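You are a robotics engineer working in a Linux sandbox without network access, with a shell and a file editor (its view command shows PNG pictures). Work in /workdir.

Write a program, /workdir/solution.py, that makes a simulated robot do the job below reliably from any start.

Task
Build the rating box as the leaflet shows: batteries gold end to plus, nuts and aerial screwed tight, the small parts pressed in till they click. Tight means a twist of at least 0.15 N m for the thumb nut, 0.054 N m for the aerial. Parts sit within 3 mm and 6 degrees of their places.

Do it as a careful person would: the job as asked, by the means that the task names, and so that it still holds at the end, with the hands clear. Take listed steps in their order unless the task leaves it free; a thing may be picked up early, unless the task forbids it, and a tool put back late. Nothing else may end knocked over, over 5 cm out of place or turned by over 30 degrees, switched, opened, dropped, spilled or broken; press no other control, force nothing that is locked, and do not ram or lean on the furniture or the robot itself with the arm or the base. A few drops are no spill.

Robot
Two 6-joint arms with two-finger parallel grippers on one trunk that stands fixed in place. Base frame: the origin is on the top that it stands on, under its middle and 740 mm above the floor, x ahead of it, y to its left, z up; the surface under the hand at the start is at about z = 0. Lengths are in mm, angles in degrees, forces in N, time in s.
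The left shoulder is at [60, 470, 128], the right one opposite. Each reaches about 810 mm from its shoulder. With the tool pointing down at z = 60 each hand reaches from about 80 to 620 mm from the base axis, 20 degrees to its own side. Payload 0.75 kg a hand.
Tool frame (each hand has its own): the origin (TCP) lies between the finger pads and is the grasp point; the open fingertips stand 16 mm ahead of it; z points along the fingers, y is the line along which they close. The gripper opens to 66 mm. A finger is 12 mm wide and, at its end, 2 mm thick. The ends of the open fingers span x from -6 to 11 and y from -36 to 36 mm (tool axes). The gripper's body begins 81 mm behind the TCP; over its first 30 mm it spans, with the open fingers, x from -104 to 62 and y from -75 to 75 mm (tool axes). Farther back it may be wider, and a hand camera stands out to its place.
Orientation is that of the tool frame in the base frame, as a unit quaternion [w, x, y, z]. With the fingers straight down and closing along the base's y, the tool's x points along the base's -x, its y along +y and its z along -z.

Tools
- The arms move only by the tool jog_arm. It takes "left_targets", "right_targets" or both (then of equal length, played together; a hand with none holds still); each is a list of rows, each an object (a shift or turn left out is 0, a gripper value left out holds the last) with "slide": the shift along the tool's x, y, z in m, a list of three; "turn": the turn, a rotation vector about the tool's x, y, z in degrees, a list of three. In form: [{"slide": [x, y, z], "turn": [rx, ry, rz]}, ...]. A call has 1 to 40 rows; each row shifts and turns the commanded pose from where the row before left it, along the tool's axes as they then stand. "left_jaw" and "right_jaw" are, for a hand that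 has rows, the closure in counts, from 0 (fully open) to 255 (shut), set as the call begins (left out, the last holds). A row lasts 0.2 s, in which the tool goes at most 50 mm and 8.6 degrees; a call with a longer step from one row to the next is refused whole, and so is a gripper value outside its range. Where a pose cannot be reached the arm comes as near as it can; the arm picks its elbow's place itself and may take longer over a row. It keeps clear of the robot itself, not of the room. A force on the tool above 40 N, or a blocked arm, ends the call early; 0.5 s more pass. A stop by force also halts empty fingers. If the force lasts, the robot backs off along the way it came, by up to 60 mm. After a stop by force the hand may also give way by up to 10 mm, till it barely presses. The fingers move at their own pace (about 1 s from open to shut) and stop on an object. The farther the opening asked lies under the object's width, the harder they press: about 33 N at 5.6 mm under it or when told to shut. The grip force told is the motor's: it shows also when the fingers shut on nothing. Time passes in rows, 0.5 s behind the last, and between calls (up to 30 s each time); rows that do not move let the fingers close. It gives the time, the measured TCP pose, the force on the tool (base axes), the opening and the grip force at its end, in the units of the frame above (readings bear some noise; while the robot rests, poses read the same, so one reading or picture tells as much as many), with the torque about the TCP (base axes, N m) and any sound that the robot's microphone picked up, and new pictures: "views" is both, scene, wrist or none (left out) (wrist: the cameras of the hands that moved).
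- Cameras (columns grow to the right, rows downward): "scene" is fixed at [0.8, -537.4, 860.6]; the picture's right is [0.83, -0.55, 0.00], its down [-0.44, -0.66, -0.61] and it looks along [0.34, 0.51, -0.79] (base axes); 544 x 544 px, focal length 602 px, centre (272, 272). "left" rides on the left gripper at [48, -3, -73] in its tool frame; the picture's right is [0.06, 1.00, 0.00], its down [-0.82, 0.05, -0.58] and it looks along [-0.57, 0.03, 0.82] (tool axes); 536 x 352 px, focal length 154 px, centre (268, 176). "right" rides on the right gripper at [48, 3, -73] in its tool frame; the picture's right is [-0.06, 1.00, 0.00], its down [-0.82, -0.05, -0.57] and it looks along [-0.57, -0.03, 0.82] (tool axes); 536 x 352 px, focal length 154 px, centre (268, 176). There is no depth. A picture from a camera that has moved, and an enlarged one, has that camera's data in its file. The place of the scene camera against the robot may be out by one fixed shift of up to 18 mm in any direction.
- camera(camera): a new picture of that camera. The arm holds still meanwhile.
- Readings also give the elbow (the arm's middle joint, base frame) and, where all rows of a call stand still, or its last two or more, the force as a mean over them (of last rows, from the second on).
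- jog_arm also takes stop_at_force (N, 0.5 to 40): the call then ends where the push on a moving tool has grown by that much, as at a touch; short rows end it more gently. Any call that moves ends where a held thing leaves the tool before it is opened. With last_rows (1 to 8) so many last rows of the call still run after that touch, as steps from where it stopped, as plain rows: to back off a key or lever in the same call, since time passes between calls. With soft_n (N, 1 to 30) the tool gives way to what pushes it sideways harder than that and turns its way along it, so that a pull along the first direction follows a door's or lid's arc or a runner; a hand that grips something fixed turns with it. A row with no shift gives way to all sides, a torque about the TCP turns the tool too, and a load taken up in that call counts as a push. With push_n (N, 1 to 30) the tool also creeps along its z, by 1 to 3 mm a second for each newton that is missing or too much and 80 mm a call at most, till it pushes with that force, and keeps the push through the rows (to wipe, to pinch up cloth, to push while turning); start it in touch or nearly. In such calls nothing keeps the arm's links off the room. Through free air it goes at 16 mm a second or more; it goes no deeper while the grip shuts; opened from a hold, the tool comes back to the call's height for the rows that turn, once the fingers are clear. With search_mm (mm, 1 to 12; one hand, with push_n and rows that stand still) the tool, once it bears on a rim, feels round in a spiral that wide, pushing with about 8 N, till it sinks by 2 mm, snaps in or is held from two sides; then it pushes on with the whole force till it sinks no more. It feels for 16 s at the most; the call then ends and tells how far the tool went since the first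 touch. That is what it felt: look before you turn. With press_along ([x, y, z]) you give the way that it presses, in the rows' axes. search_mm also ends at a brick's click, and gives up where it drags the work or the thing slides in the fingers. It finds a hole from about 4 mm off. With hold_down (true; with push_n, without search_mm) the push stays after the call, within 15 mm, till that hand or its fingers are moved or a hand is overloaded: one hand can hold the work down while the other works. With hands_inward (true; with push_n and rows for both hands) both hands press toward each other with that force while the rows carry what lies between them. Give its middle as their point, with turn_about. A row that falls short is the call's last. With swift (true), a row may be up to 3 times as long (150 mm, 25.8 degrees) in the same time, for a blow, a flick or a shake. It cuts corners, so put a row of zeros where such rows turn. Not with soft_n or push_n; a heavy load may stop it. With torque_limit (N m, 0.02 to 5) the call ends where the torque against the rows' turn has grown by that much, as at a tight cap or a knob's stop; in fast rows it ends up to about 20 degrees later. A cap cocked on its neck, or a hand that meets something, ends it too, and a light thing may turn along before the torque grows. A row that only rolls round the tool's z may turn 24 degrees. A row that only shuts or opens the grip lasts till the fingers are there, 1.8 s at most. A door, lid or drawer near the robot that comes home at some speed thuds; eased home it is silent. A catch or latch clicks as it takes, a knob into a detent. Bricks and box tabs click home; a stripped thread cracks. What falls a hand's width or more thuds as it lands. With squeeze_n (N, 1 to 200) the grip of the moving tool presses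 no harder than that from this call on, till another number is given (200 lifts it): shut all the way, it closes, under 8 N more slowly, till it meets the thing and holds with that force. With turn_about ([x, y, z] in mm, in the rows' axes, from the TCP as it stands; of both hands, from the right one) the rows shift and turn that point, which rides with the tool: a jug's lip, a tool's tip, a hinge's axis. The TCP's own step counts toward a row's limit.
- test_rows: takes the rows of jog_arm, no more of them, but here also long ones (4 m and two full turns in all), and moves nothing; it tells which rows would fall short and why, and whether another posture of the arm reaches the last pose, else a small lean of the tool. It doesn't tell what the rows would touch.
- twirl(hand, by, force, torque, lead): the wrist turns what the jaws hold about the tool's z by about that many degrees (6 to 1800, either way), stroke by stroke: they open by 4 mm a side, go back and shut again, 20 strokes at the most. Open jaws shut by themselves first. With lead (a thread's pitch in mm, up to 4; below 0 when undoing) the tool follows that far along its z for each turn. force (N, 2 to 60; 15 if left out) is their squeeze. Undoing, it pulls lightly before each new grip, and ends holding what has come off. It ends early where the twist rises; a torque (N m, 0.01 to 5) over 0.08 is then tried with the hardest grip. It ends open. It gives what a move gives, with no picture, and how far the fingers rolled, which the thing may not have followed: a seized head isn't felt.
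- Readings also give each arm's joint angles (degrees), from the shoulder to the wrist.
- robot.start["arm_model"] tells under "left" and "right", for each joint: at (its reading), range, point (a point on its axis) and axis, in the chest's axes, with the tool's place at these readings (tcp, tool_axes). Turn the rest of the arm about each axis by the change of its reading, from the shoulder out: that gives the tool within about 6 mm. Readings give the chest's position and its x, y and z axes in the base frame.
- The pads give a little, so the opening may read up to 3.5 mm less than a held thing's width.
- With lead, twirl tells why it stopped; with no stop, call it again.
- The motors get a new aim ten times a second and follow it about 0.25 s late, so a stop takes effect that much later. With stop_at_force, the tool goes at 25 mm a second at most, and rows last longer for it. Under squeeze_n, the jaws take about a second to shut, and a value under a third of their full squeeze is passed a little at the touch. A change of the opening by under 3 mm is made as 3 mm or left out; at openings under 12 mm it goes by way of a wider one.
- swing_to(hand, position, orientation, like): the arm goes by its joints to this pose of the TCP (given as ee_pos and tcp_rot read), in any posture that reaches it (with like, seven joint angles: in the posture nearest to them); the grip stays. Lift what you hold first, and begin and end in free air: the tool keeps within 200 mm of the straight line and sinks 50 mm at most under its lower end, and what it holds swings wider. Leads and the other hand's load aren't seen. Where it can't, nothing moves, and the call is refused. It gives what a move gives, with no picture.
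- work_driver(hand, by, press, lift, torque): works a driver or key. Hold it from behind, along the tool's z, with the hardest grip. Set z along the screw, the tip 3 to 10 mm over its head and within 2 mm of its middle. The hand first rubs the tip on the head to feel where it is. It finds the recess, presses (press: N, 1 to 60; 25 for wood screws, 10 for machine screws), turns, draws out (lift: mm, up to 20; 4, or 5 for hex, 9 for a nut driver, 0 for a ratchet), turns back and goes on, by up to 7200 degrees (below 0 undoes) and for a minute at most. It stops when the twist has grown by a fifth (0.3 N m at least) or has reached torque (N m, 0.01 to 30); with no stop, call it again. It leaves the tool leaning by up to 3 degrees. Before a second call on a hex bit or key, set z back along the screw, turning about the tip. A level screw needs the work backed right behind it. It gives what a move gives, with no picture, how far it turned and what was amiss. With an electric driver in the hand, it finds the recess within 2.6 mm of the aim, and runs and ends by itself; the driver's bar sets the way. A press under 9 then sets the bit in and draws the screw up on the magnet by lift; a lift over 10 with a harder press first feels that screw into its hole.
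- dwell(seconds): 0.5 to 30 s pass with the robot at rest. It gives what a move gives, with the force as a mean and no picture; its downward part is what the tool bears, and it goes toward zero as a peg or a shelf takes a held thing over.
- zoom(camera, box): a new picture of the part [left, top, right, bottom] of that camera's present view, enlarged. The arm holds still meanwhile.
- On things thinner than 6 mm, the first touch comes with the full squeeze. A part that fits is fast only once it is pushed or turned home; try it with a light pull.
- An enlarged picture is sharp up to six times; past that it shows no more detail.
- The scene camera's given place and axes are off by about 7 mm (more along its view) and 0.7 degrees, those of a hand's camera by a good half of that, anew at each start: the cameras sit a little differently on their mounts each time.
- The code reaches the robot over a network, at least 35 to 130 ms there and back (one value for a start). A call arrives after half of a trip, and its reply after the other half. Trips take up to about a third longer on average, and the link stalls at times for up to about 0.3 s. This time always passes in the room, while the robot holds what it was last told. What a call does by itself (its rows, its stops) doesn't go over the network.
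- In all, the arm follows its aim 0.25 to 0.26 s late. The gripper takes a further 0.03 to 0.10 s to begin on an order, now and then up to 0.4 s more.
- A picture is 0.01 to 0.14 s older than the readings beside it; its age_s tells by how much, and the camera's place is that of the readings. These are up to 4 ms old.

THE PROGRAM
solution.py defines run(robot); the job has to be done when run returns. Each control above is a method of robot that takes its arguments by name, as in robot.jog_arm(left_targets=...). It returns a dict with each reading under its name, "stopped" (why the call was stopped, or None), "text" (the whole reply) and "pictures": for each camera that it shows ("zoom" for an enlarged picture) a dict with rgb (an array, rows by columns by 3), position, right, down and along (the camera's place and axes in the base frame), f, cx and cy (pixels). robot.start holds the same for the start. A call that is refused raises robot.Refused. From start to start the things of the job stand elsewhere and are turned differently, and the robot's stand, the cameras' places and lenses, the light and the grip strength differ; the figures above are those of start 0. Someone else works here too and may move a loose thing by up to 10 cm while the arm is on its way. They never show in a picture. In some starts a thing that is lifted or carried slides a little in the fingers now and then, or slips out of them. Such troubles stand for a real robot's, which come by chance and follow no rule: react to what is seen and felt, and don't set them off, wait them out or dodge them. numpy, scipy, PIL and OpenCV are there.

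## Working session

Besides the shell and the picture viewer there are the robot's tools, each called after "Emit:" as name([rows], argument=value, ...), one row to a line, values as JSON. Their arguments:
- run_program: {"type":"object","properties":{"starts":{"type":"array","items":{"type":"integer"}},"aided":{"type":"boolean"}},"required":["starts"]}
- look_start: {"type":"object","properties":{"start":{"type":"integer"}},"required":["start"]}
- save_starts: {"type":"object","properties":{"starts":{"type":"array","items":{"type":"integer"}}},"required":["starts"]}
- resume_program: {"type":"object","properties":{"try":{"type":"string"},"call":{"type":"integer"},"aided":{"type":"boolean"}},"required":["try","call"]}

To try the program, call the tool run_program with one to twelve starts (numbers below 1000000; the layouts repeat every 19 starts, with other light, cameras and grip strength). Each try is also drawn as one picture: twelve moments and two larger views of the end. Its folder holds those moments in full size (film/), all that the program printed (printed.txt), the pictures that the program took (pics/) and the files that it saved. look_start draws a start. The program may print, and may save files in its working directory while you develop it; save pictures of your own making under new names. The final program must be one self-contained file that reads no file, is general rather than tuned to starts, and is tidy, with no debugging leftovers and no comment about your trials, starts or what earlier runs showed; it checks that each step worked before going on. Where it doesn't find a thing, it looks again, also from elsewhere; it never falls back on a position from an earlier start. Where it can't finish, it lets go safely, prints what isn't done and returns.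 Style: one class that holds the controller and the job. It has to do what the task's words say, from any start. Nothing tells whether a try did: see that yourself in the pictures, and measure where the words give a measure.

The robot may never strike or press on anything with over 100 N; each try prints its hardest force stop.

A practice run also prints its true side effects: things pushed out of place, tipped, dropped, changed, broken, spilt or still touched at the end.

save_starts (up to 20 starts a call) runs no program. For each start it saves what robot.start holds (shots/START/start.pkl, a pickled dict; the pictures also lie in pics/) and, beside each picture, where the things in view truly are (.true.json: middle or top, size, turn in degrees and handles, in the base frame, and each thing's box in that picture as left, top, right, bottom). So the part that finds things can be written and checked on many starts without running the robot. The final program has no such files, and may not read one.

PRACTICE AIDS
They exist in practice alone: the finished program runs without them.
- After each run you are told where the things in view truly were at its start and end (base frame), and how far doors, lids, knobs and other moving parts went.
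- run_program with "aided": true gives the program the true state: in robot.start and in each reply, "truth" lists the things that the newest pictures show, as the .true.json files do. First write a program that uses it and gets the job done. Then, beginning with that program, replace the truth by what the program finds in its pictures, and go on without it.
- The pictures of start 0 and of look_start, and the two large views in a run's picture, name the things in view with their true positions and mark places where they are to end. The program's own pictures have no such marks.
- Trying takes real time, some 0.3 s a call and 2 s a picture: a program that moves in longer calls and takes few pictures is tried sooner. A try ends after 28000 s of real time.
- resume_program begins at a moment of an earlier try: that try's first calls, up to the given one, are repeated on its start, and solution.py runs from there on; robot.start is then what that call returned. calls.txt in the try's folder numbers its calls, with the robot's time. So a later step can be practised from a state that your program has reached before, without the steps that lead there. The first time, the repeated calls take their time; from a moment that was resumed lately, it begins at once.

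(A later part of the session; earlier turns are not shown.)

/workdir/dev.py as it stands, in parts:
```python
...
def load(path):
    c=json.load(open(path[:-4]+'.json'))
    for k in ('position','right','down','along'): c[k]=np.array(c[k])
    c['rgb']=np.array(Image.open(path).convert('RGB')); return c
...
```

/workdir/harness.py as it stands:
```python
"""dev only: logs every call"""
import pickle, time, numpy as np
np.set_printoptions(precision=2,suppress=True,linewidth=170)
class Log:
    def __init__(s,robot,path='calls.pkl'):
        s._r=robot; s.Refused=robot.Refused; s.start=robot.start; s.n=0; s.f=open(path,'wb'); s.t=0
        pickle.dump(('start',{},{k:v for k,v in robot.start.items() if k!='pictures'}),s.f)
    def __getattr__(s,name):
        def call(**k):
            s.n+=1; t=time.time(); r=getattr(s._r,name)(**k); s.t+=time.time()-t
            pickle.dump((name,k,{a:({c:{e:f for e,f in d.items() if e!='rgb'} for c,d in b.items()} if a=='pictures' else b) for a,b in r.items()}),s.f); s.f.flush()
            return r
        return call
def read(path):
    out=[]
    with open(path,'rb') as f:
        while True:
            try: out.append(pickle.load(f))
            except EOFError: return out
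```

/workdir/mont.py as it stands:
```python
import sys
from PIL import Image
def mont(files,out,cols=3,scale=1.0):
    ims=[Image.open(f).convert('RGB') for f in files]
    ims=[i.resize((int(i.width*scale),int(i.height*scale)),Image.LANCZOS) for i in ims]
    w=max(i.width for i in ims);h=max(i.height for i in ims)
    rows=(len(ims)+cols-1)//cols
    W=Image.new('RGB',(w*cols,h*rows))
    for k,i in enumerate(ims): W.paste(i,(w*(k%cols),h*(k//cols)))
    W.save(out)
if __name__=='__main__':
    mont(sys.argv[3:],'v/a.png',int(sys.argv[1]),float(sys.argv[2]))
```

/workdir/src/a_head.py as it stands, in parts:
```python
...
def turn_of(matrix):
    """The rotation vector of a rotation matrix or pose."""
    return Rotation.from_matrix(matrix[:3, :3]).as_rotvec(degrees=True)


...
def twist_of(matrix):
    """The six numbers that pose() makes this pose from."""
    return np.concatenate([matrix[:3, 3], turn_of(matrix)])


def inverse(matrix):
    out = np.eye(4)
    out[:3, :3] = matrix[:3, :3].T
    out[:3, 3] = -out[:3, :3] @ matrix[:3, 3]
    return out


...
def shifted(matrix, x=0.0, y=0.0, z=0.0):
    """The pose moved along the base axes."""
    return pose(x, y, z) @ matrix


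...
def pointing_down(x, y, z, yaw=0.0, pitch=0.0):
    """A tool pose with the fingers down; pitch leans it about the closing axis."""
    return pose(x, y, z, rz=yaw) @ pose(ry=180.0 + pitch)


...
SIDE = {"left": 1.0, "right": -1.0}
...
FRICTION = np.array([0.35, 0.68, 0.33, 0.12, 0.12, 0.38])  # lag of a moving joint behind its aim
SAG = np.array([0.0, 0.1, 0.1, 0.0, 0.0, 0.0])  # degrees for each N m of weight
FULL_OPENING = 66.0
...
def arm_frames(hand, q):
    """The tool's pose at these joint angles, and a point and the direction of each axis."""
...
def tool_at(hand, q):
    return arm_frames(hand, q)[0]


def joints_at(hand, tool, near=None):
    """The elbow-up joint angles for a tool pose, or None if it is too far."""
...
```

```bash
cd /workdir; cat > t5.py <<'E'
import sys; sys.path[:0]=['/workdir','/workdir/src']
from a_head import *
from harness import *
D=pickle.load(open('runs/011_start3/D.pkl','rb'))
def fuse(h,t,q):
    T,p,a=arm_frames(h,q); J=np.vstack([np.radians(np.cross(a,T[:3,3]-p)).T,a.T])
    e=np.r_[t[:3,3]-T[:3,3],turn_of(t@inverse(T))]; w=np.array([1/.07]*3+[1/.04]*3)
    A=np.vstack([J*w[:,None],np.eye(6)/.035]); return q+np.linalg.lstsq(A,np.r_[e*w,np.zeros(6)],rcond=None)[0]
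q00=None
for j,qc,t,q in D:
    qf=fuse('left',t,q)
    if q00 is None: q00=qf;qc0=qc
    print(j,round((qc-qc0)[j],2),qf-q00,q-D[0][3],t[:3,3])
E
python3 t5.py
```

```text
3 0.0 [0. 0. 0. 0. 0. 0.] [0. 0. 0. 0. 0. 0.] [299.8  65.7 127.7]
3 0.05 [ 0.    0.02 -0.05  0.    0.03  0.  ] [ 0.   0.  -0.1  0.   0.   0. ] [299.8  65.6 127.8]
3 0.1 [ 0.04  0.01 -0.04  0.01  0.04  0.01] [ 0.   0.  -0.1  0.   0.   0. ] [299.5  65.5 127.8]
3 0.15 [ 0.05  0.01 -0.06 -0.    0.03  0.02] [ 0.1  0.  -0.1  0.   0.   0. ] [299.5  65.4 127.9]
3 0.2 [ 0.06  0.02 -0.07 -0.    0.03  0.03] [ 0.1  0.  -0.1  0.   0.   0. ] [299.5  65.3 127.9]
3 0.25 [ 0.06  0.05 -0.14  0.03  0.03  0.02] [ 0.1  0.1 -0.2  0.   0.   0. ] [299.5  65.1 128. ]
3 0.3 [ 0.06  0.05 -0.15  0.03  0.03  0.02] [ 0.1  0.1 -0.2  0.   0.   0. ] [299.5  65.  128. ]
3 0.35 [ 0.08  0.06 -0.16  0.04  0.02  0.03] [ 0.1  0.1 -0.2  0.   0.   0. ] [299.4  64.8 128. ]
3 0.4 [ 0.1   0.07 -0.18  0.    0.02  0.04] [ 0.1  0.1 -0.2  0.   0.   0. ] [299.4  64.7 128. ]
3 0.45 [ 0.08  0.22 -0.26  0.01  0.03  0.03] [ 0.1  0.2 -0.3  0.   0.   0. ] [299.7  64.5 127.2]
3 0.5 [ 0.09  0.22 -0.27  0.01  0.03  0.04] [ 0.1  0.2 -0.3  0.   0.   0. ] [299.7  64.4 127.3]
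3 0.55 [ 0.08  0.22 -0.28  0.04 -0.02  0.03] [ 0.1  0.2 -0.3  0.   0.   0. ] [299.7  64.2 127.3]
3 0.6 [ 0.24  0.26 -0.37  0.27  0.01 -0.04] [ 0.3  0.2 -0.4  0.3  0.  -0.1] [298.1  62.9 127.4]
3 0.65 [ 0.24  0.24 -0.36  0.55  0.01 -0.11] [ 0.3  0.2 -0.4  0.6  0.  -0.2] [297.2  62.4 127.5]
3 0.7 [ 0.24  0.26 -0.38  0.55 -0.   -0.11] [ 0.3  0.2 -0.4  0.6  0.  -0.2] [297.3  62.3 127.5]
3 0.75 [ 0.24  0.27 -0.4   0.55  0.01 -0.11] [ 0.3  0.3 -0.4  0.6  0.  -0.2] [297.3  62.3 127.5]
3 0.8 [ 0.24  0.29 -0.44  0.57  0.05 -0.19] [ 0.3  0.3 -0.4  0.6  0.1 -0.2] [297.3  62.2 127.6]
3 0.85 [ 0.25  0.31 -0.49  0.58  0.08 -0.18] [ 0.3  0.3 -0.5  0.6  0.1 -0.2] [297.3  62.1 127.6]
3 0.9 [ 0.25  0.32 -0.5   0.58  0.07 -0.18] [ 0.3  0.3 -0.5  0.6  0.1 -0.2] [297.3  62.  127.6]
3 0.95 [ 0.25  0.31 -0.5   0.58  0.08 -0.18] [ 0.3  0.3 -0.5  0.6  0.1 -0.2] [297.3  62.  127.7]
3 1.0 [ 0.25  0.32 -0.52  0.58  0.07 -0.18] [ 0.3  0.3 -0.5  0.6  0.1 -0.2] [297.3  61.9 127.7]
3 1.05 [ 0.26  0.31 -0.51  0.58  0.07 -0.18] [ 0.3  0.3 -0.5  0.6  0.1 -0.2] [297.2  61.9 127.7]
3 1.1 [ 0.26  0.35 -0.57  0.58  0.09 -0.18] [ 0.3  0.3 -0.6  0.6  0.1 -0.2] [297.3  61.7 127.7]
3 1.15 [ 0.26  0.36 -0.59  0.58  0.08 -0.18] [ 0.3  0.3 -0.6  0.6  0.1 -0.2] [297.4  61.6 127.7]
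4 0.05 [ 0.27  0.37 -0.6   0.58  0.07 -0.17] [ 0.3  0.3 -0.6  0.6  0.1 -0.2] [297.4  61.5 127.7]
4 0.1 [ 0.27  0.37 -0.6   0.58  0.07 -0.17] [ 0.3  0.3 -0.6  0.6  0.1 -0.2] [297.4  61.5 127.7]
4 0.15 [ 0.28  0.37 -0.6   0.57 -0.03 -0.17] [ 0.3  0.3 -0.6  0.6  0.  -0.2] [297.5  61.2 127.7]
4 0.2 [ 0.28  0.37 -0.59  0.57 -0.03 -0.17] [ 0.3  0.3 -0.6  0.6  0.  -0.2] [297.5  61.2 127.6]
4 0.25 [ 0.3   0.34 -0.58  0.91  0.43 -0.18] [ 0.3  0.3 -0.6  0.9  0.4 -0.2] [295.5  62.  127.9]
4 0.3 [ 0.3   0.38 -0.64  0.91  0.49 -0.18] [ 0.3  0.4 -0.6  0.9  0.5 -0.2] [295.5  61.9 127.9]
4 0.35 [ 0.3   0.38 -0.65  0.9   0.43 -0.18] [ 0.3  0.4 -0.7  0.9  0.4 -0.2] [295.6  61.8 127.9]
4 0.4 [ 0.31  0.39 -0.66  0.9   0.42 -0.18] [ 0.3  0.4 -0.7  0.9  0.4 -0.2] [295.6  61.7 127.9]
4 0.45 [ 0.31  0.39 -0.66  0.9   0.42 -0.18] [ 0.3  0.4 -0.7  0.9  0.4 -0.2] [295.6  61.7 127.9]
4 0.5 [ 0.3   0.38 -0.61  0.88  0.28 -0.18] [ 0.3  0.4 -0.6  0.9  0.3 -0.2] [295.9  61.5 127.7]
4 0.55 [ 0.3   0.39 -0.61  0.88  0.28 -0.18] [ 0.3  0.4 -0.6  0.9  0.3 -0.2] [295.9  61.5 127.6]
4 0.6 [ 0.31  0.4  -0.6   0.88  0.27 -0.18] [ 0.3  0.4 -0.6  0.9  0.3 -0.2] [295.8  61.5 127.5]
4 0.65 [ 0.3   0.39 -0.58  0.88  0.28 -0.18] [ 0.3  0.4 -0.6  0.9  0.3 -0.2] [295.8  61.6 127.5]
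4 0.7 [ 0.3   0.39 -0.56  0.88  0.29 -0.18] [ 0.3  0.4 -0.6  0.9  0.3 -0.2] [295.7  61.7 127.4]
4 0.75 [ 0.3   0.4  -0.56  0.88  0.28 -0.18] [ 0.3  0.4 -0.6  0.9  0.3 -0.2] [295.7  61.7 127.3]
4 0.8 [ 0.28  0.39 -0.54  1.05  0.36 -0.32] [ 0.3  0.4 -0.6  1.1  0.3 -0.3] [295.2  61.8 127.3]
4 0.85 [ 0.31  0.38 -0.5   1.19  0.48 -0.56] [ 0.3  0.4 -0.5  1.2  0.5 -0.6] [294.3  61.9 127.2]
4 0.9 [ 0.32  0.4  -0.52  1.16  0.51 -0.55] [ 0.3  0.4 -0.5  1.2  0.5 -0.6] [294.3  61.9 127.1]
4 0.95 [ 0.33  0.39 -0.5   1.15  0.52 -0.49] [ 0.3  0.4 -0.5  1.2  0.5 -0.5] [294.2  62.  127.1]
4 1.0 [ 0.33  0.4  -0.49  1.15  0.51 -0.49] [ 0.3  0.4 -0.5  1.2  0.5 -0.5] [294.2  62.  127. ]
4 1.05 [ 0.29  0.4  -0.51  1.16  0.78 -0.51] [ 0.3  0.4 -0.5  1.2  0.8 -0.5] [294.   62.9 127.1]
4 1.1 [ 0.28  0.41 -0.51  1.17  0.82 -0.51] [ 0.3  0.4 -0.5  1.2  0.8 -0.5] [294.   63.  127.1]
4 1.15 [ 0.28  0.42 -0.51  1.17  0.81 -0.51] [ 0.3  0.4 -0.5  1.2  0.8 -0.5] [294.  63. 127.]
4 1.2 [ 0.3   0.41 -0.41  1.19  0.89 -0.51] [ 0.3  0.4 -0.4  1.2  0.9 -0.5] [293.5  63.5 126.6]
0 0.05 [ 0.3   0.4  -0.39  1.16  1.01 -0.5 ] [ 0.3  0.4 -0.4  1.2  1.  -0.5] [293.3  64.  126.6]
0 0.1 [ 0.29  0.4  -0.39  1.17  1.01 -0.56] [ 0.3  0.4 -0.4  1.2  1.  -0.6] [293.3  64.  126.6]
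0 0.15 [ 0.3   0.4  -0.39  1.16  1.01 -0.5 ] [ 0.3  0.4 -0.4  1.2  1.  -0.5] [293.3  64.  126.6]
0 0.2 [ 0.29  0.41 -0.35  1.17  1.01 -0.56] [ 0.3  0.4 -0.4  1.2  1.  -0.6] [293.2  64.2 126.2]
0 0.25 [ 0.28  0.42 -0.36  1.21  1.03 -0.52] [ 0.3  0.4 -0.4  1.2  1.  -0.5] [293.2  64.2 126.3]
0 0.3 [ 0.29  0.42 -0.35  1.21  1.03 -0.51] [ 0.3  0.4 -0.4  1.2  1.  -0.5] [293.1  64.2 126.2]
0 0.35 [ 0.29  0.42 -0.35  1.21  1.03 -0.51] [ 0.3  0.4 -0.4  1.2  1.  -0.5] [293.1  64.2 126.2]
0 0.4 [ 0.3   0.42 -0.34  1.21  1.03 -0.51] [ 0.3  0.4 -0.4  1.2  1.  -0.5] [293.   64.2 126.2]
0 0.45 [ 0.32  0.41 -0.35  1.18  1.44 -0.46] [ 0.3  0.4 -0.4  1.2  1.4 -0.5] [292.2  65.3 126.4]
0 0.5 [ 0.32  0.39 -0.35  1.2   1.4  -0.5 ] [ 0.3  0.4 -0.4  1.2  1.4 -0.5] [292.2  65.2 126.5]
0 0.55 [ 0.48  0.41 -0.39  1.16  1.43 -0.49] [ 0.5  0.4 -0.4  1.2  1.4 -0.5] [291.3  64.5 126.6]
0 0.6 [ 0.47  0.39 -0.39  1.19  1.39 -0.5 ] [ 0.5  0.4 -0.4  1.2  1.4 -0.5] [291.3  64.4 126.7]
0 0.65 [ 0.54  0.39 -0.38  1.18  1.4  -0.5 ] [ 0.6  0.4 -0.4  1.2  1.4 -0.5] [290.8  64.2 126.7]
0 0.7 [ 0.55  0.39 -0.39  1.19  1.39 -0.5 ] [ 0.6  0.4 -0.4  1.2  1.4 -0.5] [290.8  64.1 126.7]
0 0.75 [ 0.62  0.39 -0.4   1.19  1.39 -0.47] [ 0.7  0.4 -0.4  1.2  1.4 -0.5] [290.3  63.8 126.7]
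0 0.8 [ 0.68  0.38 -0.4   1.2   1.4  -0.48] [ 0.7  0.4 -0.4  1.2  1.4 -0.5] [289.8  63.5 126.9]
0 0.85 [ 0.89  0.4  -0.39  1.01  1.08 -0.48] [ 0.9  0.4 -0.4  1.   1.1 -0.5] [289.4  62.1 126.6]
0 0.9 [ 0.91  0.4  -0.4   1.01  1.08 -0.48] [ 0.9  0.4 -0.4  1.   1.1 -0.5] [289.3  62.  126.6]
0 0.95 [ 0.96  0.4  -0.39  0.99  1.08 -0.49] [ 1.   0.4 -0.4  1.   1.1 -0.5] [289.   61.9 126.5]
0 1.0 [ 0.96  0.37 -0.35  1.    1.04 -0.49] [ 1.   0.4 -0.4  1.   1.  -0.5] [288.9  61.9 126.6]
0 1.05 [ 1.13  0.4  -0.33  1.01  0.98 -0.49] [ 1.1  0.4 -0.3  1.   1.  -0.5] [287.8  61.  126.3]
0 1.1 [ 1.15  0.39 -0.33  1.    0.98 -0.48] [ 1.2  0.4 -0.3  1.   1.  -0.5] [287.7  61.  126.3]
0 1.15 [ 1.16  0.4  -0.32  1.    0.98 -0.48] [ 1.2  0.4 -0.3  1.   1.  -0.5] [287.6  61.  126.2]
0 1.2 [ 1.16  0.39 -0.31  1.    0.98 -0.47] [ 1.2  0.4 -0.3  1.   1.  -0.5] [287.5  61.  126.2]
0 1.25 [ 1.22  0.39 -0.19  1.09  0.71 -0.45] [ 1.3  0.4 -0.2  1.1  0.7 -0.5] [287.   60.3 125.6]
0 1.3 [ 1.25  0.38 -0.17  1.12  0.73 -0.44] [ 1.3  0.3 -0.2  1.1  0.7 -0.5] [286.7  60.2 125.6]
0 1.35 [ 1.27  0.37 -0.16  1.12  0.73 -0.44] [ 1.3  0.3 -0.2  1.1  0.7 -0.5] [286.5  60.2 125.6]
0 1.4 [ 1.3   0.33 -0.09  1.13  0.72 -0.42] [ 1.3  0.3 -0.1  1.1  0.7 -0.5] [286.1  60.3 125.6]
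1 -0.08 [ 1.32  0.33 -0.08  1.12  0.72 -0.41] [ 1.4  0.3 -0.1  1.1  0.7 -0.5] [286.   60.3 125.5]
1 -0.16 [ 1.35  0.34 -0.11  1.04  1.   -0.46] [ 1.4  0.3 -0.1  1.1  1.  -0.5] [285.6  61.  125.6]
1 -0.24 [ 1.34  0.34 -0.11  1.1   1.03 -0.47] [ 1.4  0.3 -0.1  1.1  1.  -0.5] [285.5  61.  125.7]
1 -0.32 [ 1.36  0.32 -0.11  1.06  1.18 -0.46] [ 1.4  0.3 -0.1  1.1  1.2 -0.5] [285.2  61.5 125.8]
1 -0.4 [ 1.37  0.34 -0.16  1.06  1.22 -0.46] [ 1.4  0.3 -0.2  1.1  1.2 -0.5] [285.1  61.4 125.9]
1 -0.48 [ 1.39  0.33 -0.29  1.08  1.49 -0.45] [ 1.4  0.3 -0.3  1.1  1.5 -0.5] [284.7  61.6 126.7]
1 -0.56 [ 1.39  0.32 -0.31  1.08  1.56 -0.44] [ 1.4  0.3 -0.3  1.1  1.6 -0.5] [284.6  61.7 126.9]
1 -0.64 [ 1.41  0.3  -0.31  1.12  0.96 -0.44] [ 1.4  0.3 -0.3  1.1  1.  -0.5] [285.4  59.8 126.9]
1 -0.72 [ 1.42  0.3  -0.3   1.12  0.96 -0.44] [ 1.4  0.3 -0.3  1.1  1.  -0.5] [285.3  59.8 126.9]
1 -0.8 [ 1.42  0.28 -0.3   1.13  0.98 -0.44] [ 1.4  0.3 -0.3  1.1  1.  -0.5] [285.2  59.8 127.1]
1 -0.88 [ 1.42  0.26 -0.3   1.11  1.22 -0.44] [ 1.4  0.2 -0.3  1.1  1.2 -0.5] [284.9  60.5 127.3]
1 -0.96 [ 1.43  0.25 -0.32  1.12  1.39 -0.47] [ 1.4  0.2 -0.3  1.1  1.4 -0.5] [284.6  60.9 127.5]
1 -1.04 [ 1.44  0.23 -0.29  1.1   1.47 -0.46] [ 1.5  0.2 -0.3  1.1  1.5 -0.5] [284.4  61.3 127.5]
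1 -1.12 [ 1.44  0.24 -0.39  1.11  1.67 -0.46] [ 1.5  0.2 -0.4  1.1  1.7 -0.5] [284.2  61.5 128. ]
1 -1.2 [ 1.46  0.18 -0.4   1.12  1.7  -0.45] [ 1.5  0.2 -0.4  1.1  1.7 -0.5] [284.   61.5 128.5]
1 -1.28 [ 1.46 -0.06 -0.44  1.17  1.2  -0.49] [ 1.5 -0.1 -0.5  1.2  1.2 -0.5] [284.8  59.8 130.6]
1 -1.36 [ 1.48 -0.36 -0.41  1.12  0.89 -0.48] [ 1.5 -0.4 -0.4  1.1  0.9 -0.5] [285.2  58.9 132.8]
1 -1.44 [ 1.5  -0.37 -0.4   1.08  0.92 -0.47] [ 1.5 -0.4 -0.4  1.1  0.9 -0.5] [285.1  59.  132.9]
1 -1.52 [ 1.49 -0.38 -0.44  1.14  1.18 -0.42] [ 1.5 -0.4 -0.4  1.1  1.2 -0.4] [284.7  59.6 133.2]
1 -1.6 [ 1.51 -0.41 -0.43  1.1   1.21 -0.41] [ 1.5 -0.4 -0.4  1.1  1.2 -0.4] [284.6  59.7 133.4]
1 -1.68 [ 1.5  -0.38 -0.47  1.12  1.41 -0.38] [ 1.5 -0.4 -0.5  1.1  1.4 -0.4] [284.3  60.2 133.4]
1 -1.76 [ 1.51 -0.41 -0.47  1.12  1.46 -0.37] [ 1.5 -0.5 -0.5  1.1  1.5 -0.4] [284.2  60.3 133.6]
1 -1.84 [ 1.5  -0.46 -0.49  1.08  1.7  -0.41] [ 1.5 -0.5 -0.5  1.1  1.7 -0.4] [284.   61.1 134.1]
1 -1.92 [ 1.5  -0.48 -0.5   1.12  1.67 -0.41] [ 1.5 -0.5 -0.5  1.1  1.7 -0.4] [284.   60.9 134.4]
1 -2.0 [ 1.52 -0.56 -0.55  1.18  1.73 -0.4 ] [ 1.5 -0.6 -0.6  1.2  1.7 -0.4] [283.6  60.7 135.3]
1 -2.08 [ 1.53 -0.58 -0.58  1.18  1.74 -0.4 ] [ 1.5 -0.6 -0.6  1.2  1.7 -0.4] [283.6  60.6 135.6]
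1 -2.16 [ 1.5  -1.16 -0.56  1.19  1.13 -0.41] [ 1.5 -1.2 -0.6  1.2  1.1 -0.4] [284.7  59.  140.2]
1 -2.24 [ 1.54 -1.15 -0.62  1.17  1.36 -0.39] [ 1.5 -1.2 -0.6  1.2  1.4 -0.4] [284.2  59.3 140.4]
```

```bash
cd /workdir; cat > solution.py <<'E'
import sys; sys.path[:0]=['/workdir','/workdir/src']
from a_head import *
from harness import *
def run(robot):
    robot=Log(robot); h='left'; last=robot.start
    def meas():
        t=np.eye(4); t[:3,:3]=Rotation.from_quat(last[h+'_tcp_rot'],scalar_first=True).as_matrix(); t[:3,3]=last[h+'_ee_pos']
        return t,np.delete(last[h+'_joint angles'],2)
    cmd=pointing_down(*last[h+'_ee_pos'])
    def send(ts):
        nonlocal cmd,last
        rows=[]
        for t in ts:
            d=twist_of(inverse(cmd)@t); cmd=t; rows.append(dict(slide=list(d[:3]/1000),turn=list(d[3:])))
        last=robot.jog_arm(left_targets=rows)
    def far(T):
        q0=joints_at(h,cmd,meas()[1]); q1=joints_at(h,T); n=int(np.abs(q1-q0).sum()/6)+3
        qs=[tool_at(h,q0+(q1-q0)*(i+1)/n) for i in range(n)]
        for i in range(0,n,40): send(qs[i:i+40])
    robot.jog_arm(right_targets=[{'slide':[0.01,-0.04,-0.01]}]*5)
    D=[]; rng=np.random.default_rng(0)
    T0=pointing_down(300,60,130,-90); far(T0); q0=joints_at(h,cmd); e6=np.eye(6)[5]
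    for i in range(20):
        q0=q0-.1*np.eye(6)[1]; send([tool_at(h,q0+a*e6) for a in (1.5,-1.5,1.5,0)]); D.append(('wig',cmd,*meas()))
    sg=np.array([1,1,-1,1,-1,1.])
    for name in ('runup','runupfast','dither','dither2','vert','step'):
        for i in range(9):
            T=shifted(T0,*rng.uniform(-1.5,1.5,3)); q=joints_at(h,T)
            if name=='runup': send([tool_at(h,q-sg*a*(FRICTION+.4)) for a in (3,3,2.2,1.5,.8,.3,0,0)])
            if name=='runupfast': send([tool_at(h,q-sg*a*(FRICTION+.3)) for a in (2.5,2.5,0,0)])
            if name=='dither': send([tool_at(h,q-sg*a*FRICTION) for a in (2.5,2.5,-2.,-2.,1.6,1.6,-1.3,-1.3,1.1,1.1,-1,-1,0)])
            if name=='dither2': send([tool_at(h,q-sg*a*FRICTION) for a in (2,-2,2,-2,1.7,-1.7,1.7,-1.7,1.4,-1.4,1.4,-1.4,1.1,-1.1,1.1,-1.1,0)])
            if name=='vert': send([tool_at(h,q-sg*a*(FRICTION+.3)) for a in (2.5,2.5)]+[shifted(T,z=a) for a in (15,15,10,5,0,0)])
            if name=='step':
                s=np.array([1,1,1,1,1,1.])*(1 if i%2 else -1)
                send([tool_at(h,q+s*FRICTION*1.5)]*2+[tool_at(h,q-s*FRICTION)]*3+[T])
            D.append((name,cmd,*meas()))
    pickle.dump(D,open('D.pkl','wb'))
E
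cat > t5.py <<'E'
import sys; sys.path[:0]=['/workdir','/workdir/src']
from a_head import *
from harness import *
D=pickle.load(open(sys.argv[1],'rb'))
def fuse(h,t,q):
    T,p,a=arm_frames(h,q); J=np.vstack([np.radians(np.cross(a,T[:3,3]-p)).T,a.T])
    e=np.r_[t[:3,3]-T[:3,3],turn_of(t@inverse(T))]; w=np.array([1/.07]*3+[1/.04]*3)
    A=np.vstack([J*w[:,None],np.eye(6)/.035]); return q+np.linalg.lstsq(A,np.r_[e*w,np.zeros(6)],rcond=None)[0]
for name in dict.fromkeys(d[0] for d in D):
    E=np.array([np.r_[t[:3,3]-c[:3,3],fuse('left',t,q)-joints_at('left',c)] for n,c,t,q in D if n==name])
    if name=='wig': print(E[:,3:])
    print(name,'mean',E.mean(0),'\n    sd',E[1:].std(0))
E
```

```text
(no output)
```

Emit:
run_program(starts=[3])

```text
start 3: the program ran to its end; ended at 169 s after 76 calls; force stops 0; side effects: none; picture: runs/012_start3/film.png
truly, at the start (base frame, mm): rating box chassis middle [315.0, 88.0, 33.0], turned -88.0 degrees; circuit board middle [178.0, 341.0, 22.0], turned -75.0 degrees; rating box hood middle [408.0, -7.0, 28.0], turned -92.0 degrees; battery middle [430.0, 322.0, 15.0], turned -77.0 degrees; battery middle [479.0, 334.0, 15.0], turned -77.0 degrees; radio module middle [266.0, 311.0, 8.0], turned 0.0 degrees; buzzer middle [258.0, -146.0, 8.0], turned -137.0 degrees; thumb nut middle [310.0, -130.0, 9.0], turned 48.0 degrees; thumb nut middle [160.0, 122.0, 9.0], turned 67.0 degrees; red push button middle [140.0, -239.0, 12.0], turned -126.0 degrees; orange push button middle [473.0, -240.0, 12.0], turned 63.0 degrees; yellow push button middle [385.0, -293.0, 12.0], turned 105.0 degrees; green push button middle [220.0, 68.0, 12.0], turned -22.0 degrees; blue push button middle [135.0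, -46.0, 12.0], turned 28.0 degrees; volume knob middle [133.0, -169.0, 9.0], turned -47.0 degrees; lamp lens middle [149.0, 61.0, 10.0], turned 150.0 degrees
truly, at the end (base frame, mm): rating box chassis middle [315.0, 88.0, 33.0], turned -88.0 degrees; circuit board middle [178.0, 341.0, 22.0], turned -75.0 degrees; rating box hood middle [408.0, -7.0, 28.0], turned -92.0 degrees; battery middle [430.0, 322.0, 15.0], turned -77.0 degrees; battery middle [479.0, 334.0, 15.0], turned -77.0 degrees; radio module middle [266.0, 311.0, 8.0], turned 0.0 degrees; buzzer middle [258.0, -146.0, 8.0], turned -137.0 degrees; thumb nut middle [310.0, -130.0, 9.0], turned 48.0 degrees; thumb nut middle [160.0, 122.0, 9.0], turned 67.0 degrees; red push button middle [140.0, -239.0, 12.0], turned -126.0 degrees; orange push button middle [473.0, -240.0, 12.0], turned 63.0 degrees; yellow push button middle [385.0, -293.0, 12.0], turned 105.0 degrees; green push button middle [220.0, 68.0, 12.0], turned -22.0 degrees; blue push button middle [135.0, -46.0, 12.0], turned 28.0 degrees; volume knob middle [133.0, -169.0, 9.0], turned -47.0 degrees; lamp lens middle [149.0, 61.0, 10.0], turned 150.0 degrees
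```

```bash
cd /workdir; python3 t5.py runs/012_start3/D.pkl
```

```text
[[-0.25  0.28  0.17  0.01  1.02  0.15]
 [-0.26  0.4   0.1  -0.09  1.22  0.42]
 [-0.26  0.52 -0.23 -0.06  1.28  0.06]
 [-0.25  0.6  -0.21 -0.09  1.09  0.15]
 [-0.21  0.69 -0.22 -0.17  1.11  0.18]
 [-0.14  0.82 -0.28 -0.11  1.3   0.17]
 [-0.14  0.91 -0.27 -0.16  0.92  0.17]
 [-0.14  0.99 -0.27 -0.07  0.89  0.16]
 [-0.12  1.08 -0.27 -0.02  1.14  0.17]
 [-0.12  1.18 -0.28 -0.12  1.22  0.27]
 [-0.12  1.27 -0.28 -0.1   0.79  0.36]
 [-0.11  1.27 -0.19 -0.23  0.91  0.5 ]
 [-0.12  1.38 -0.24 -0.19  0.89  0.46]
 [-0.07  1.45 -0.23 -0.29  0.89  0.48]
 [-0.05  1.52 -0.22 -0.25  1.22  0.46]
 [-0.05  1.49 -0.29 -0.17  1.13  0.36]
 [-0.04  1.56 -0.32 -0.16  1.31  0.27]
 [-0.05  1.5  -0.26 -0.1   1.11  0.35]
 [-0.01  1.56 -0.32 -0.02  1.19  0.28]
 [-0.03  1.51 -0.3   0.02  0.96  0.14]]
wig mean [-0.1   3.04 -7.96 -0.13  1.1  -0.22 -0.12  1.08  0.28] 
    sd [0.53 0.83 2.89 0.08 0.38 0.09 0.08 0.16 0.13]
runup mean [ 0.13  5.89 -2.61 -0.29  0.1   0.36 -0.21  0.99 -0.61] 
    sd [0.44 0.43 0.52 0.1  0.16 0.18 0.17 0.19 0.13]
runupfast mean [-0.75  5.63 -2.73 -0.17  0.08  0.41 -0.25  0.99 -0.65] 
    sd [0.28 0.3  0.53 0.05 0.1  0.13 0.1  0.12 0.13]
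dither mean [-1.57  2.55 -5.96  0.    0.83 -0.16  0.01  1.06 -0.33] 
    sd [0.4  0.48 0.61 0.05 0.06 0.14 0.06 0.15 0.11]
dither2 mean [-0.64  1.88 -5.62 -0.    0.81 -0.21 -0.11  0.81 -0.36] 
    sd [0.55 0.63 0.31 0.06 0.08 0.12 0.04 0.13 0.1 ]
vert mean [ 1.65  1.4   1.73 -0.14  0.23 -0.7  -0.29  0.97 -0.45] 
    sd [0.34 0.56 0.23 0.06 0.13 0.2  0.13 0.15 0.09]
step mean [-1.12  1.55 -6.19  0.09  0.92 -0.27 -0.15  0.87 -0.2 ] 
    sd [0.65 0.59 0.83 0.09 0.15 0.14 0.05 0.11 0.19]
```

```bash
cd /workdir; cat > t6.py <<'E'
import json,glob,numpy as np
np.set_printoptions(precision=0,suppress=True,linewidth=170)
for s in range(19):
    T={}
    for f in glob.glob(f'shots/{s}/pics/*.true.json'):
        for t in json.load(open(f))['things']: T[(t['name'],tuple(t['centre']))]=t
    out=[]
    for (n,c),t in T.items():
        d=min(np.hypot(c[0]-60,c[1]-470),np.hypot(c[0]-60,c[1]+470)); r=np.hypot(c[0],c[1])
        if d<215 or d>540 or r<140: out.append(f"{n.split()[0] if 'box' not in n else n.split()[-1]}({c[0]:.0f},{c[1]:.0f}) d{d:.0f} r{r:.0f}")
    print(s,'; '.join(out))
names={}
for f in glob.glob(f'shots/*/pics/*.true.json'):
    for t in json.load(open(f))['things']: names.setdefault(t['name'],t)
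for n,t in names.items(): print(n,t['size'],t['foot_top_z'],[k for k in t if k not in('name','centre','size','yaw','tilt','foot_top_z','box')])
E
python3 t6.py; cat shots/3/pics/000_left.json
```

```text
0 chassis(363,20) d543 r364; hood(491,26) d619 r492; radio(129,310) d174 r336
1 hood(423,-17) d580 r423; radio(489,126) d550 r505; thumb(87,-34) d437 r93; red(247,-376) d209 r450
2 circuit(232,347) d211 r417; hood(393,8) d570 r393; orange(92,-297) d176 r311
3 circuit(178,341) d175 r385; hood(408,-7) d579 r408
4 circuit(174,294) d210 r342; hood(397,-5) d574 r397; radio(117,-35) d439 r122; thumb(47,130) d340 r138; thumb(66,-76) d394 r101; yellow(7,-115) d359 r115; green(161,-349) d158 r384; volume(-3,119) d357 r119
5 hood(440,-80) d545 r447; orange(87,-335) d138 r346
6 circuit(33,296) d176 r298; radio(113,66) d407 r131; thumb(77,-72) d398 r105; thumb(84,-5) d466 r84; green(135,-305) d181 r334; blue(78,-289) d182 r299
7 radio(91,264) d208 r279; yellow(475,-80) d569 r482
8 thumb(477,122) d543 r492; yellow(92,-341) d133 r353; green(44,-280) d191 r283
9 hood(422,10) d585 r422
10 hood(511,-85) d593 r518; radio(525,114) d586 r537; red(122,-274) d206 r300
11 hood(440,-80) d545 r447; green(269,-498) d211 r566; volume(217,-446) d159 r496
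12 hood(459,56) d575 r462; buzzer(208,403) d162 r454
13 
14 circuit(207,428) d153 r475; buzzer(109,41) d432 r116; yellow(538,-166) d566 r563; volume(105,-61) d411 r121
15 hood(440,70) d552 r446; buzzer(497,38) d614 r498; thumb(90,-51) d420 r103; volume(153,-300) d194 r337
16 radio(362,-20) d542 r363
17 hood(480,79) d574 r486; red(188,-328) d191 r378; orange(561,-127) d607 r575
18 hood(481,40) d602 r483; orange(92,-71) d400 r116
rating box chassis [344.0, 72.0, 65.0] [0.0, 65.0] []
circuit board [104.0, 42.0, 8.0] [18.0, 26.0] []
rating box hood [334.0, 56.0, 55.0] [0.0, 55.0] []
battery [50.0, 14.0, 14.0] [7.0, 23.0] []
radio module [26.0, 22.0, 16.0] [0.0, 16.0] []
buzzer [18.0, 18.0, 15.0] [0.0, 15.0] []
thumb nut [22.0, 22.0, 18.0] [0.0, 18.0] []
red push button [27.0, 27.0, 24.0] [0.0, 24.0] []
orange push button [27.0, 27.0, 24.0] [0.0, 24.0] []
yellow push button [27.0, 27.0, 24.0] [0.0, 24.0] []
green push button [27.0, 27.0, 24.0] [0.0, 24.0] []
blue push button [27.0, 27.0, 24.0] [0.0, 24.0] []
volume knob [21.0, 21.0, 18.0] [0.0, 18.0] []
lamp lens [16.0, 16.0, 20.0] [0.0, 20.0] []
aerial [15.0, 15.0, 75.0] [4.0, 79.0] []
{"position": [246.2, 194.4, 347.7], "right": [-0.0548, 0.9983, 0.0166], "down": [0.8239, 0.0358, 0.5656], "along": [0.564, 0.0446, -0.8246], "f": 153.5, "cx": 268.0, "cy": 176.0, "age_s": 0.024}
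```

```bash
cd /workdir; mkdir -p dev; python3 - <<'E'
s=open('src/a_head.py').read()
s=s.replace("SAG = np.array([0.0, 0.1, 0.1, 0.0, 0.0, 0.0])  # degrees for each N m of weight","SAG = np.array([0.0, 0.13, 0.08, 1.0, 1.5, 0.0])  # degrees for each N m of weight")
s+='''

def joint_effects(hand, q):
    """How the tool shifts and turns, in base axes, for a degree at each joint."""
    tool, points, axes = arm_frames(hand, q)
    return np.vstack([np.radians(np.cross(axes, tool[:3, 3] - points)).T, axes.T])


def read_joints(hand, reply):
    """The joint angles that agree best with the rounded readings of joints and tool."""
    q = np.delete(np.array(reply[hand + "_joint angles"], float), 2)
    w, x, y, z = reply[hand + "_tcp_rot"]
    tool = tool_at(hand, q)
    turn = turn_of(Rotation.from_quat([x, y, z, w]).as_matrix() @ tool[:3, :3].T)
    miss = np.concatenate([reply[hand + "_ee_pos"] - tool[:3, 3], turn])
    weights = np.array([0.5, 0.5, 0.5, 0.9, 0.9, 0.9])
    effects = joint_effects(hand, q) * weights[:, None]
    return q + np.linalg.solve(effects.T @ effects + np.eye(6), effects.T @ (miss * weights))
'''
open('src/a_head.py','w').write(s)
E
cat > solution.py <<'E'
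import sys; sys.path[:0]=['/workdir','/workdir/src']
from a_head import *
from harness import *
def run(robot):
    robot=Log(robot); last=robot.start
    cmd={h:pointing_down(*last[h+'_ee_pos']) for h in SIDE}
    def far(Ts,jaw=None):
        nonlocal last
        Q={h:(joints_at(h,cmd[h]),joints_at(h,T)) for h,T in Ts.items()}
        n=max(int(max(np.abs(b-a).sum()/7.5,np.abs(b-a)[:3].sum()*12/40))+2 for a,b in Q.values()); k={}
        for h,(a,b) in Q.items():
            rows=[]
            for i in range(n):
                t=tool_at(h,a+(b-a)*(i+1)/n); d=twist_of(inverse(cmd[h])@t); cmd[h]=t; rows.append(dict(slide=list(d[:3]/1000),turn=list(d[3:])))
            k[h+'_targets']=rows+[{}]*(3 if jaw is not None else 1)
            if jaw is not None: k[h+'_jaw']=jaw
        last=robot.jog_arm(**k)
    park=lambda h:pointing_down(250,SIDE[h]*370,270)
    far({h:park(h) for h in SIDE})
    for h in SIDE: robot.zoom(camera=h,box=[134,100,402,276])
    far({h:park(h) for h in SIDE},jaw=216)
    for h in SIDE: robot.zoom(camera=h,box=[134,100,402,276])
    far({h:park(h) for h in SIDE},jaw=0)
    for h,s in SIDE.items():
        for x,y,p in ((250,370,0),(310,370,-25),(310,120,-25),(250,120,0),(160,120,10),(190,300,10)):
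            far({h:pointing_down(x,s*y,270,0,p)})
            robot.zoom(camera=h,box=[148,0,388,158])
            if (x,y) in((250,120),): robot.camera(camera=h)
        far({h:park(h)})
E
```

```text
(no output)
```

Emit:
run_program(starts=[0], aided=true)

```text
start 0: the program ran to its end; ended at 61 s after 35 calls; force stops 0; side effects: none; picture: runs/013_start0/film.png
truly, at the start (base frame, mm): rating box chassis middle [363.0, 20.0, 33.0], turned -83.0 degrees; circuit board middle [309.0, 278.0, 22.0], turned -78.0 degrees; rating box hood middle [491.0, 26.0, 28.0], turned -88.0 degrees; battery middle [385.0, 309.0, 15.0], turned -77.0 degrees; battery middle [434.0, 320.0, 15.0], turned -77.0 degrees; radio module middle [129.0, 310.0, 8.0], turned -27.0 degrees; buzzer middle [198.0, 73.0, 8.0], turned -68.0 degrees; thumb nut middle [132.0, 98.0, 9.0], turned 162.0 degrees; thumb nut middle [186.0, 240.0, 9.0], turned -13.0 degrees; red push button middle [260.0, -108.0, 12.0], turned -95.0 degrees; orange push button middle [515.0, -377.0, 12.0], turned 170.0 degrees; yellow push button middle [415.0, -296.0, 12.0], turned 139.0 degrees; green push button middle [222.0, -285.0, 12.0], turned 146.0 degrees; blue push button middle [436.0, -383.0, 12.0], turned 160.0 degrees; volume knob middle [228.0, -176.0, 9.0], turned -62.0 degrees; lamp lens middle [249.0, 43.0, 10.0], turned -14.0 degrees
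truly, at the end (base frame, mm): rating box chassis middle [363.0, 20.0, 33.0], turned -83.0 degrees; circuit board middle [309.0, 278.0, 22.0], turned -78.0 degrees; rating box hood middle [491.0, 26.0, 28.0], turned -88.0 degrees; battery middle [385.0, 309.0, 15.0], turned -77.0 degrees; battery middle [434.0, 320.0, 15.0], turned -77.0 degrees; radio module middle [129.0, 310.0, 8.0], turned -27.0 degrees; buzzer middle [198.0, 73.0, 8.0], turned -68.0 degrees; thumb nut middle [132.0, 98.0, 9.0], turned 162.0 degrees; thumb nut middle [186.0, 240.0, 9.0], turned -13.0 degrees; red push button middle [260.0, -108.0, 12.0], turned -95.0 degrees; orange push button middle [515.0, -377.0, 12.0], turned 170.0 degrees; yellow push button middle [415.0, -296.0, 12.0], turned 139.0 degrees; green push button middle [222.0, -285.0, 12.0], turned 146.0 degrees; blue push button middle [436.0, -383.0, 12.0], turned 160.0 degrees; volume knob middle [228.0, -176.0, 9.0], turned -62.0 degrees; lamp lens middle [249.0, 43.0, 10.0], turned -14.0 degrees
```

```bash
cd /workdir; d=$(ls -d runs/*|tail -1); ls $d/pics/*.png; python3 mont.py 4 0.8 $(ls $d/pics/*.png | tail -18)
```

```text
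runs/013_start0/pics/000_left.png
runs/013_start0/pics/000_right.png
runs/013_start0/pics/000_scene.png
runs/013_start0/pics/003_zoom.png
runs/013_start0/pics/004_zoom.png
runs/013_start0/pics/006_zoom.png
runs/013_start0/pics/007_zoom.png
runs/013_start0/pics/011_zoom.png
runs/013_start0/pics/013_zoom.png
runs/013_start0/pics/016_zoom.png
runs/013_start0/pics/018_zoom.png
runs/013_start0/pics/019_left.png
runs/013_start0/pics/021_zoom.png
runs/013_start0/pics/025_zoom.png
runs/013_start0/pics/028_zoom.png
runs/013_start0/pics/031_zoom.png
runs/013_start0/pics/034_zoom.png
runs/013_start0/pics/036_zoom.png
runs/013_start0/pics/037_right.png
runs/013_start0/pics/039_zoom.png
runs/013_start0/pics/043_zoom.png
```

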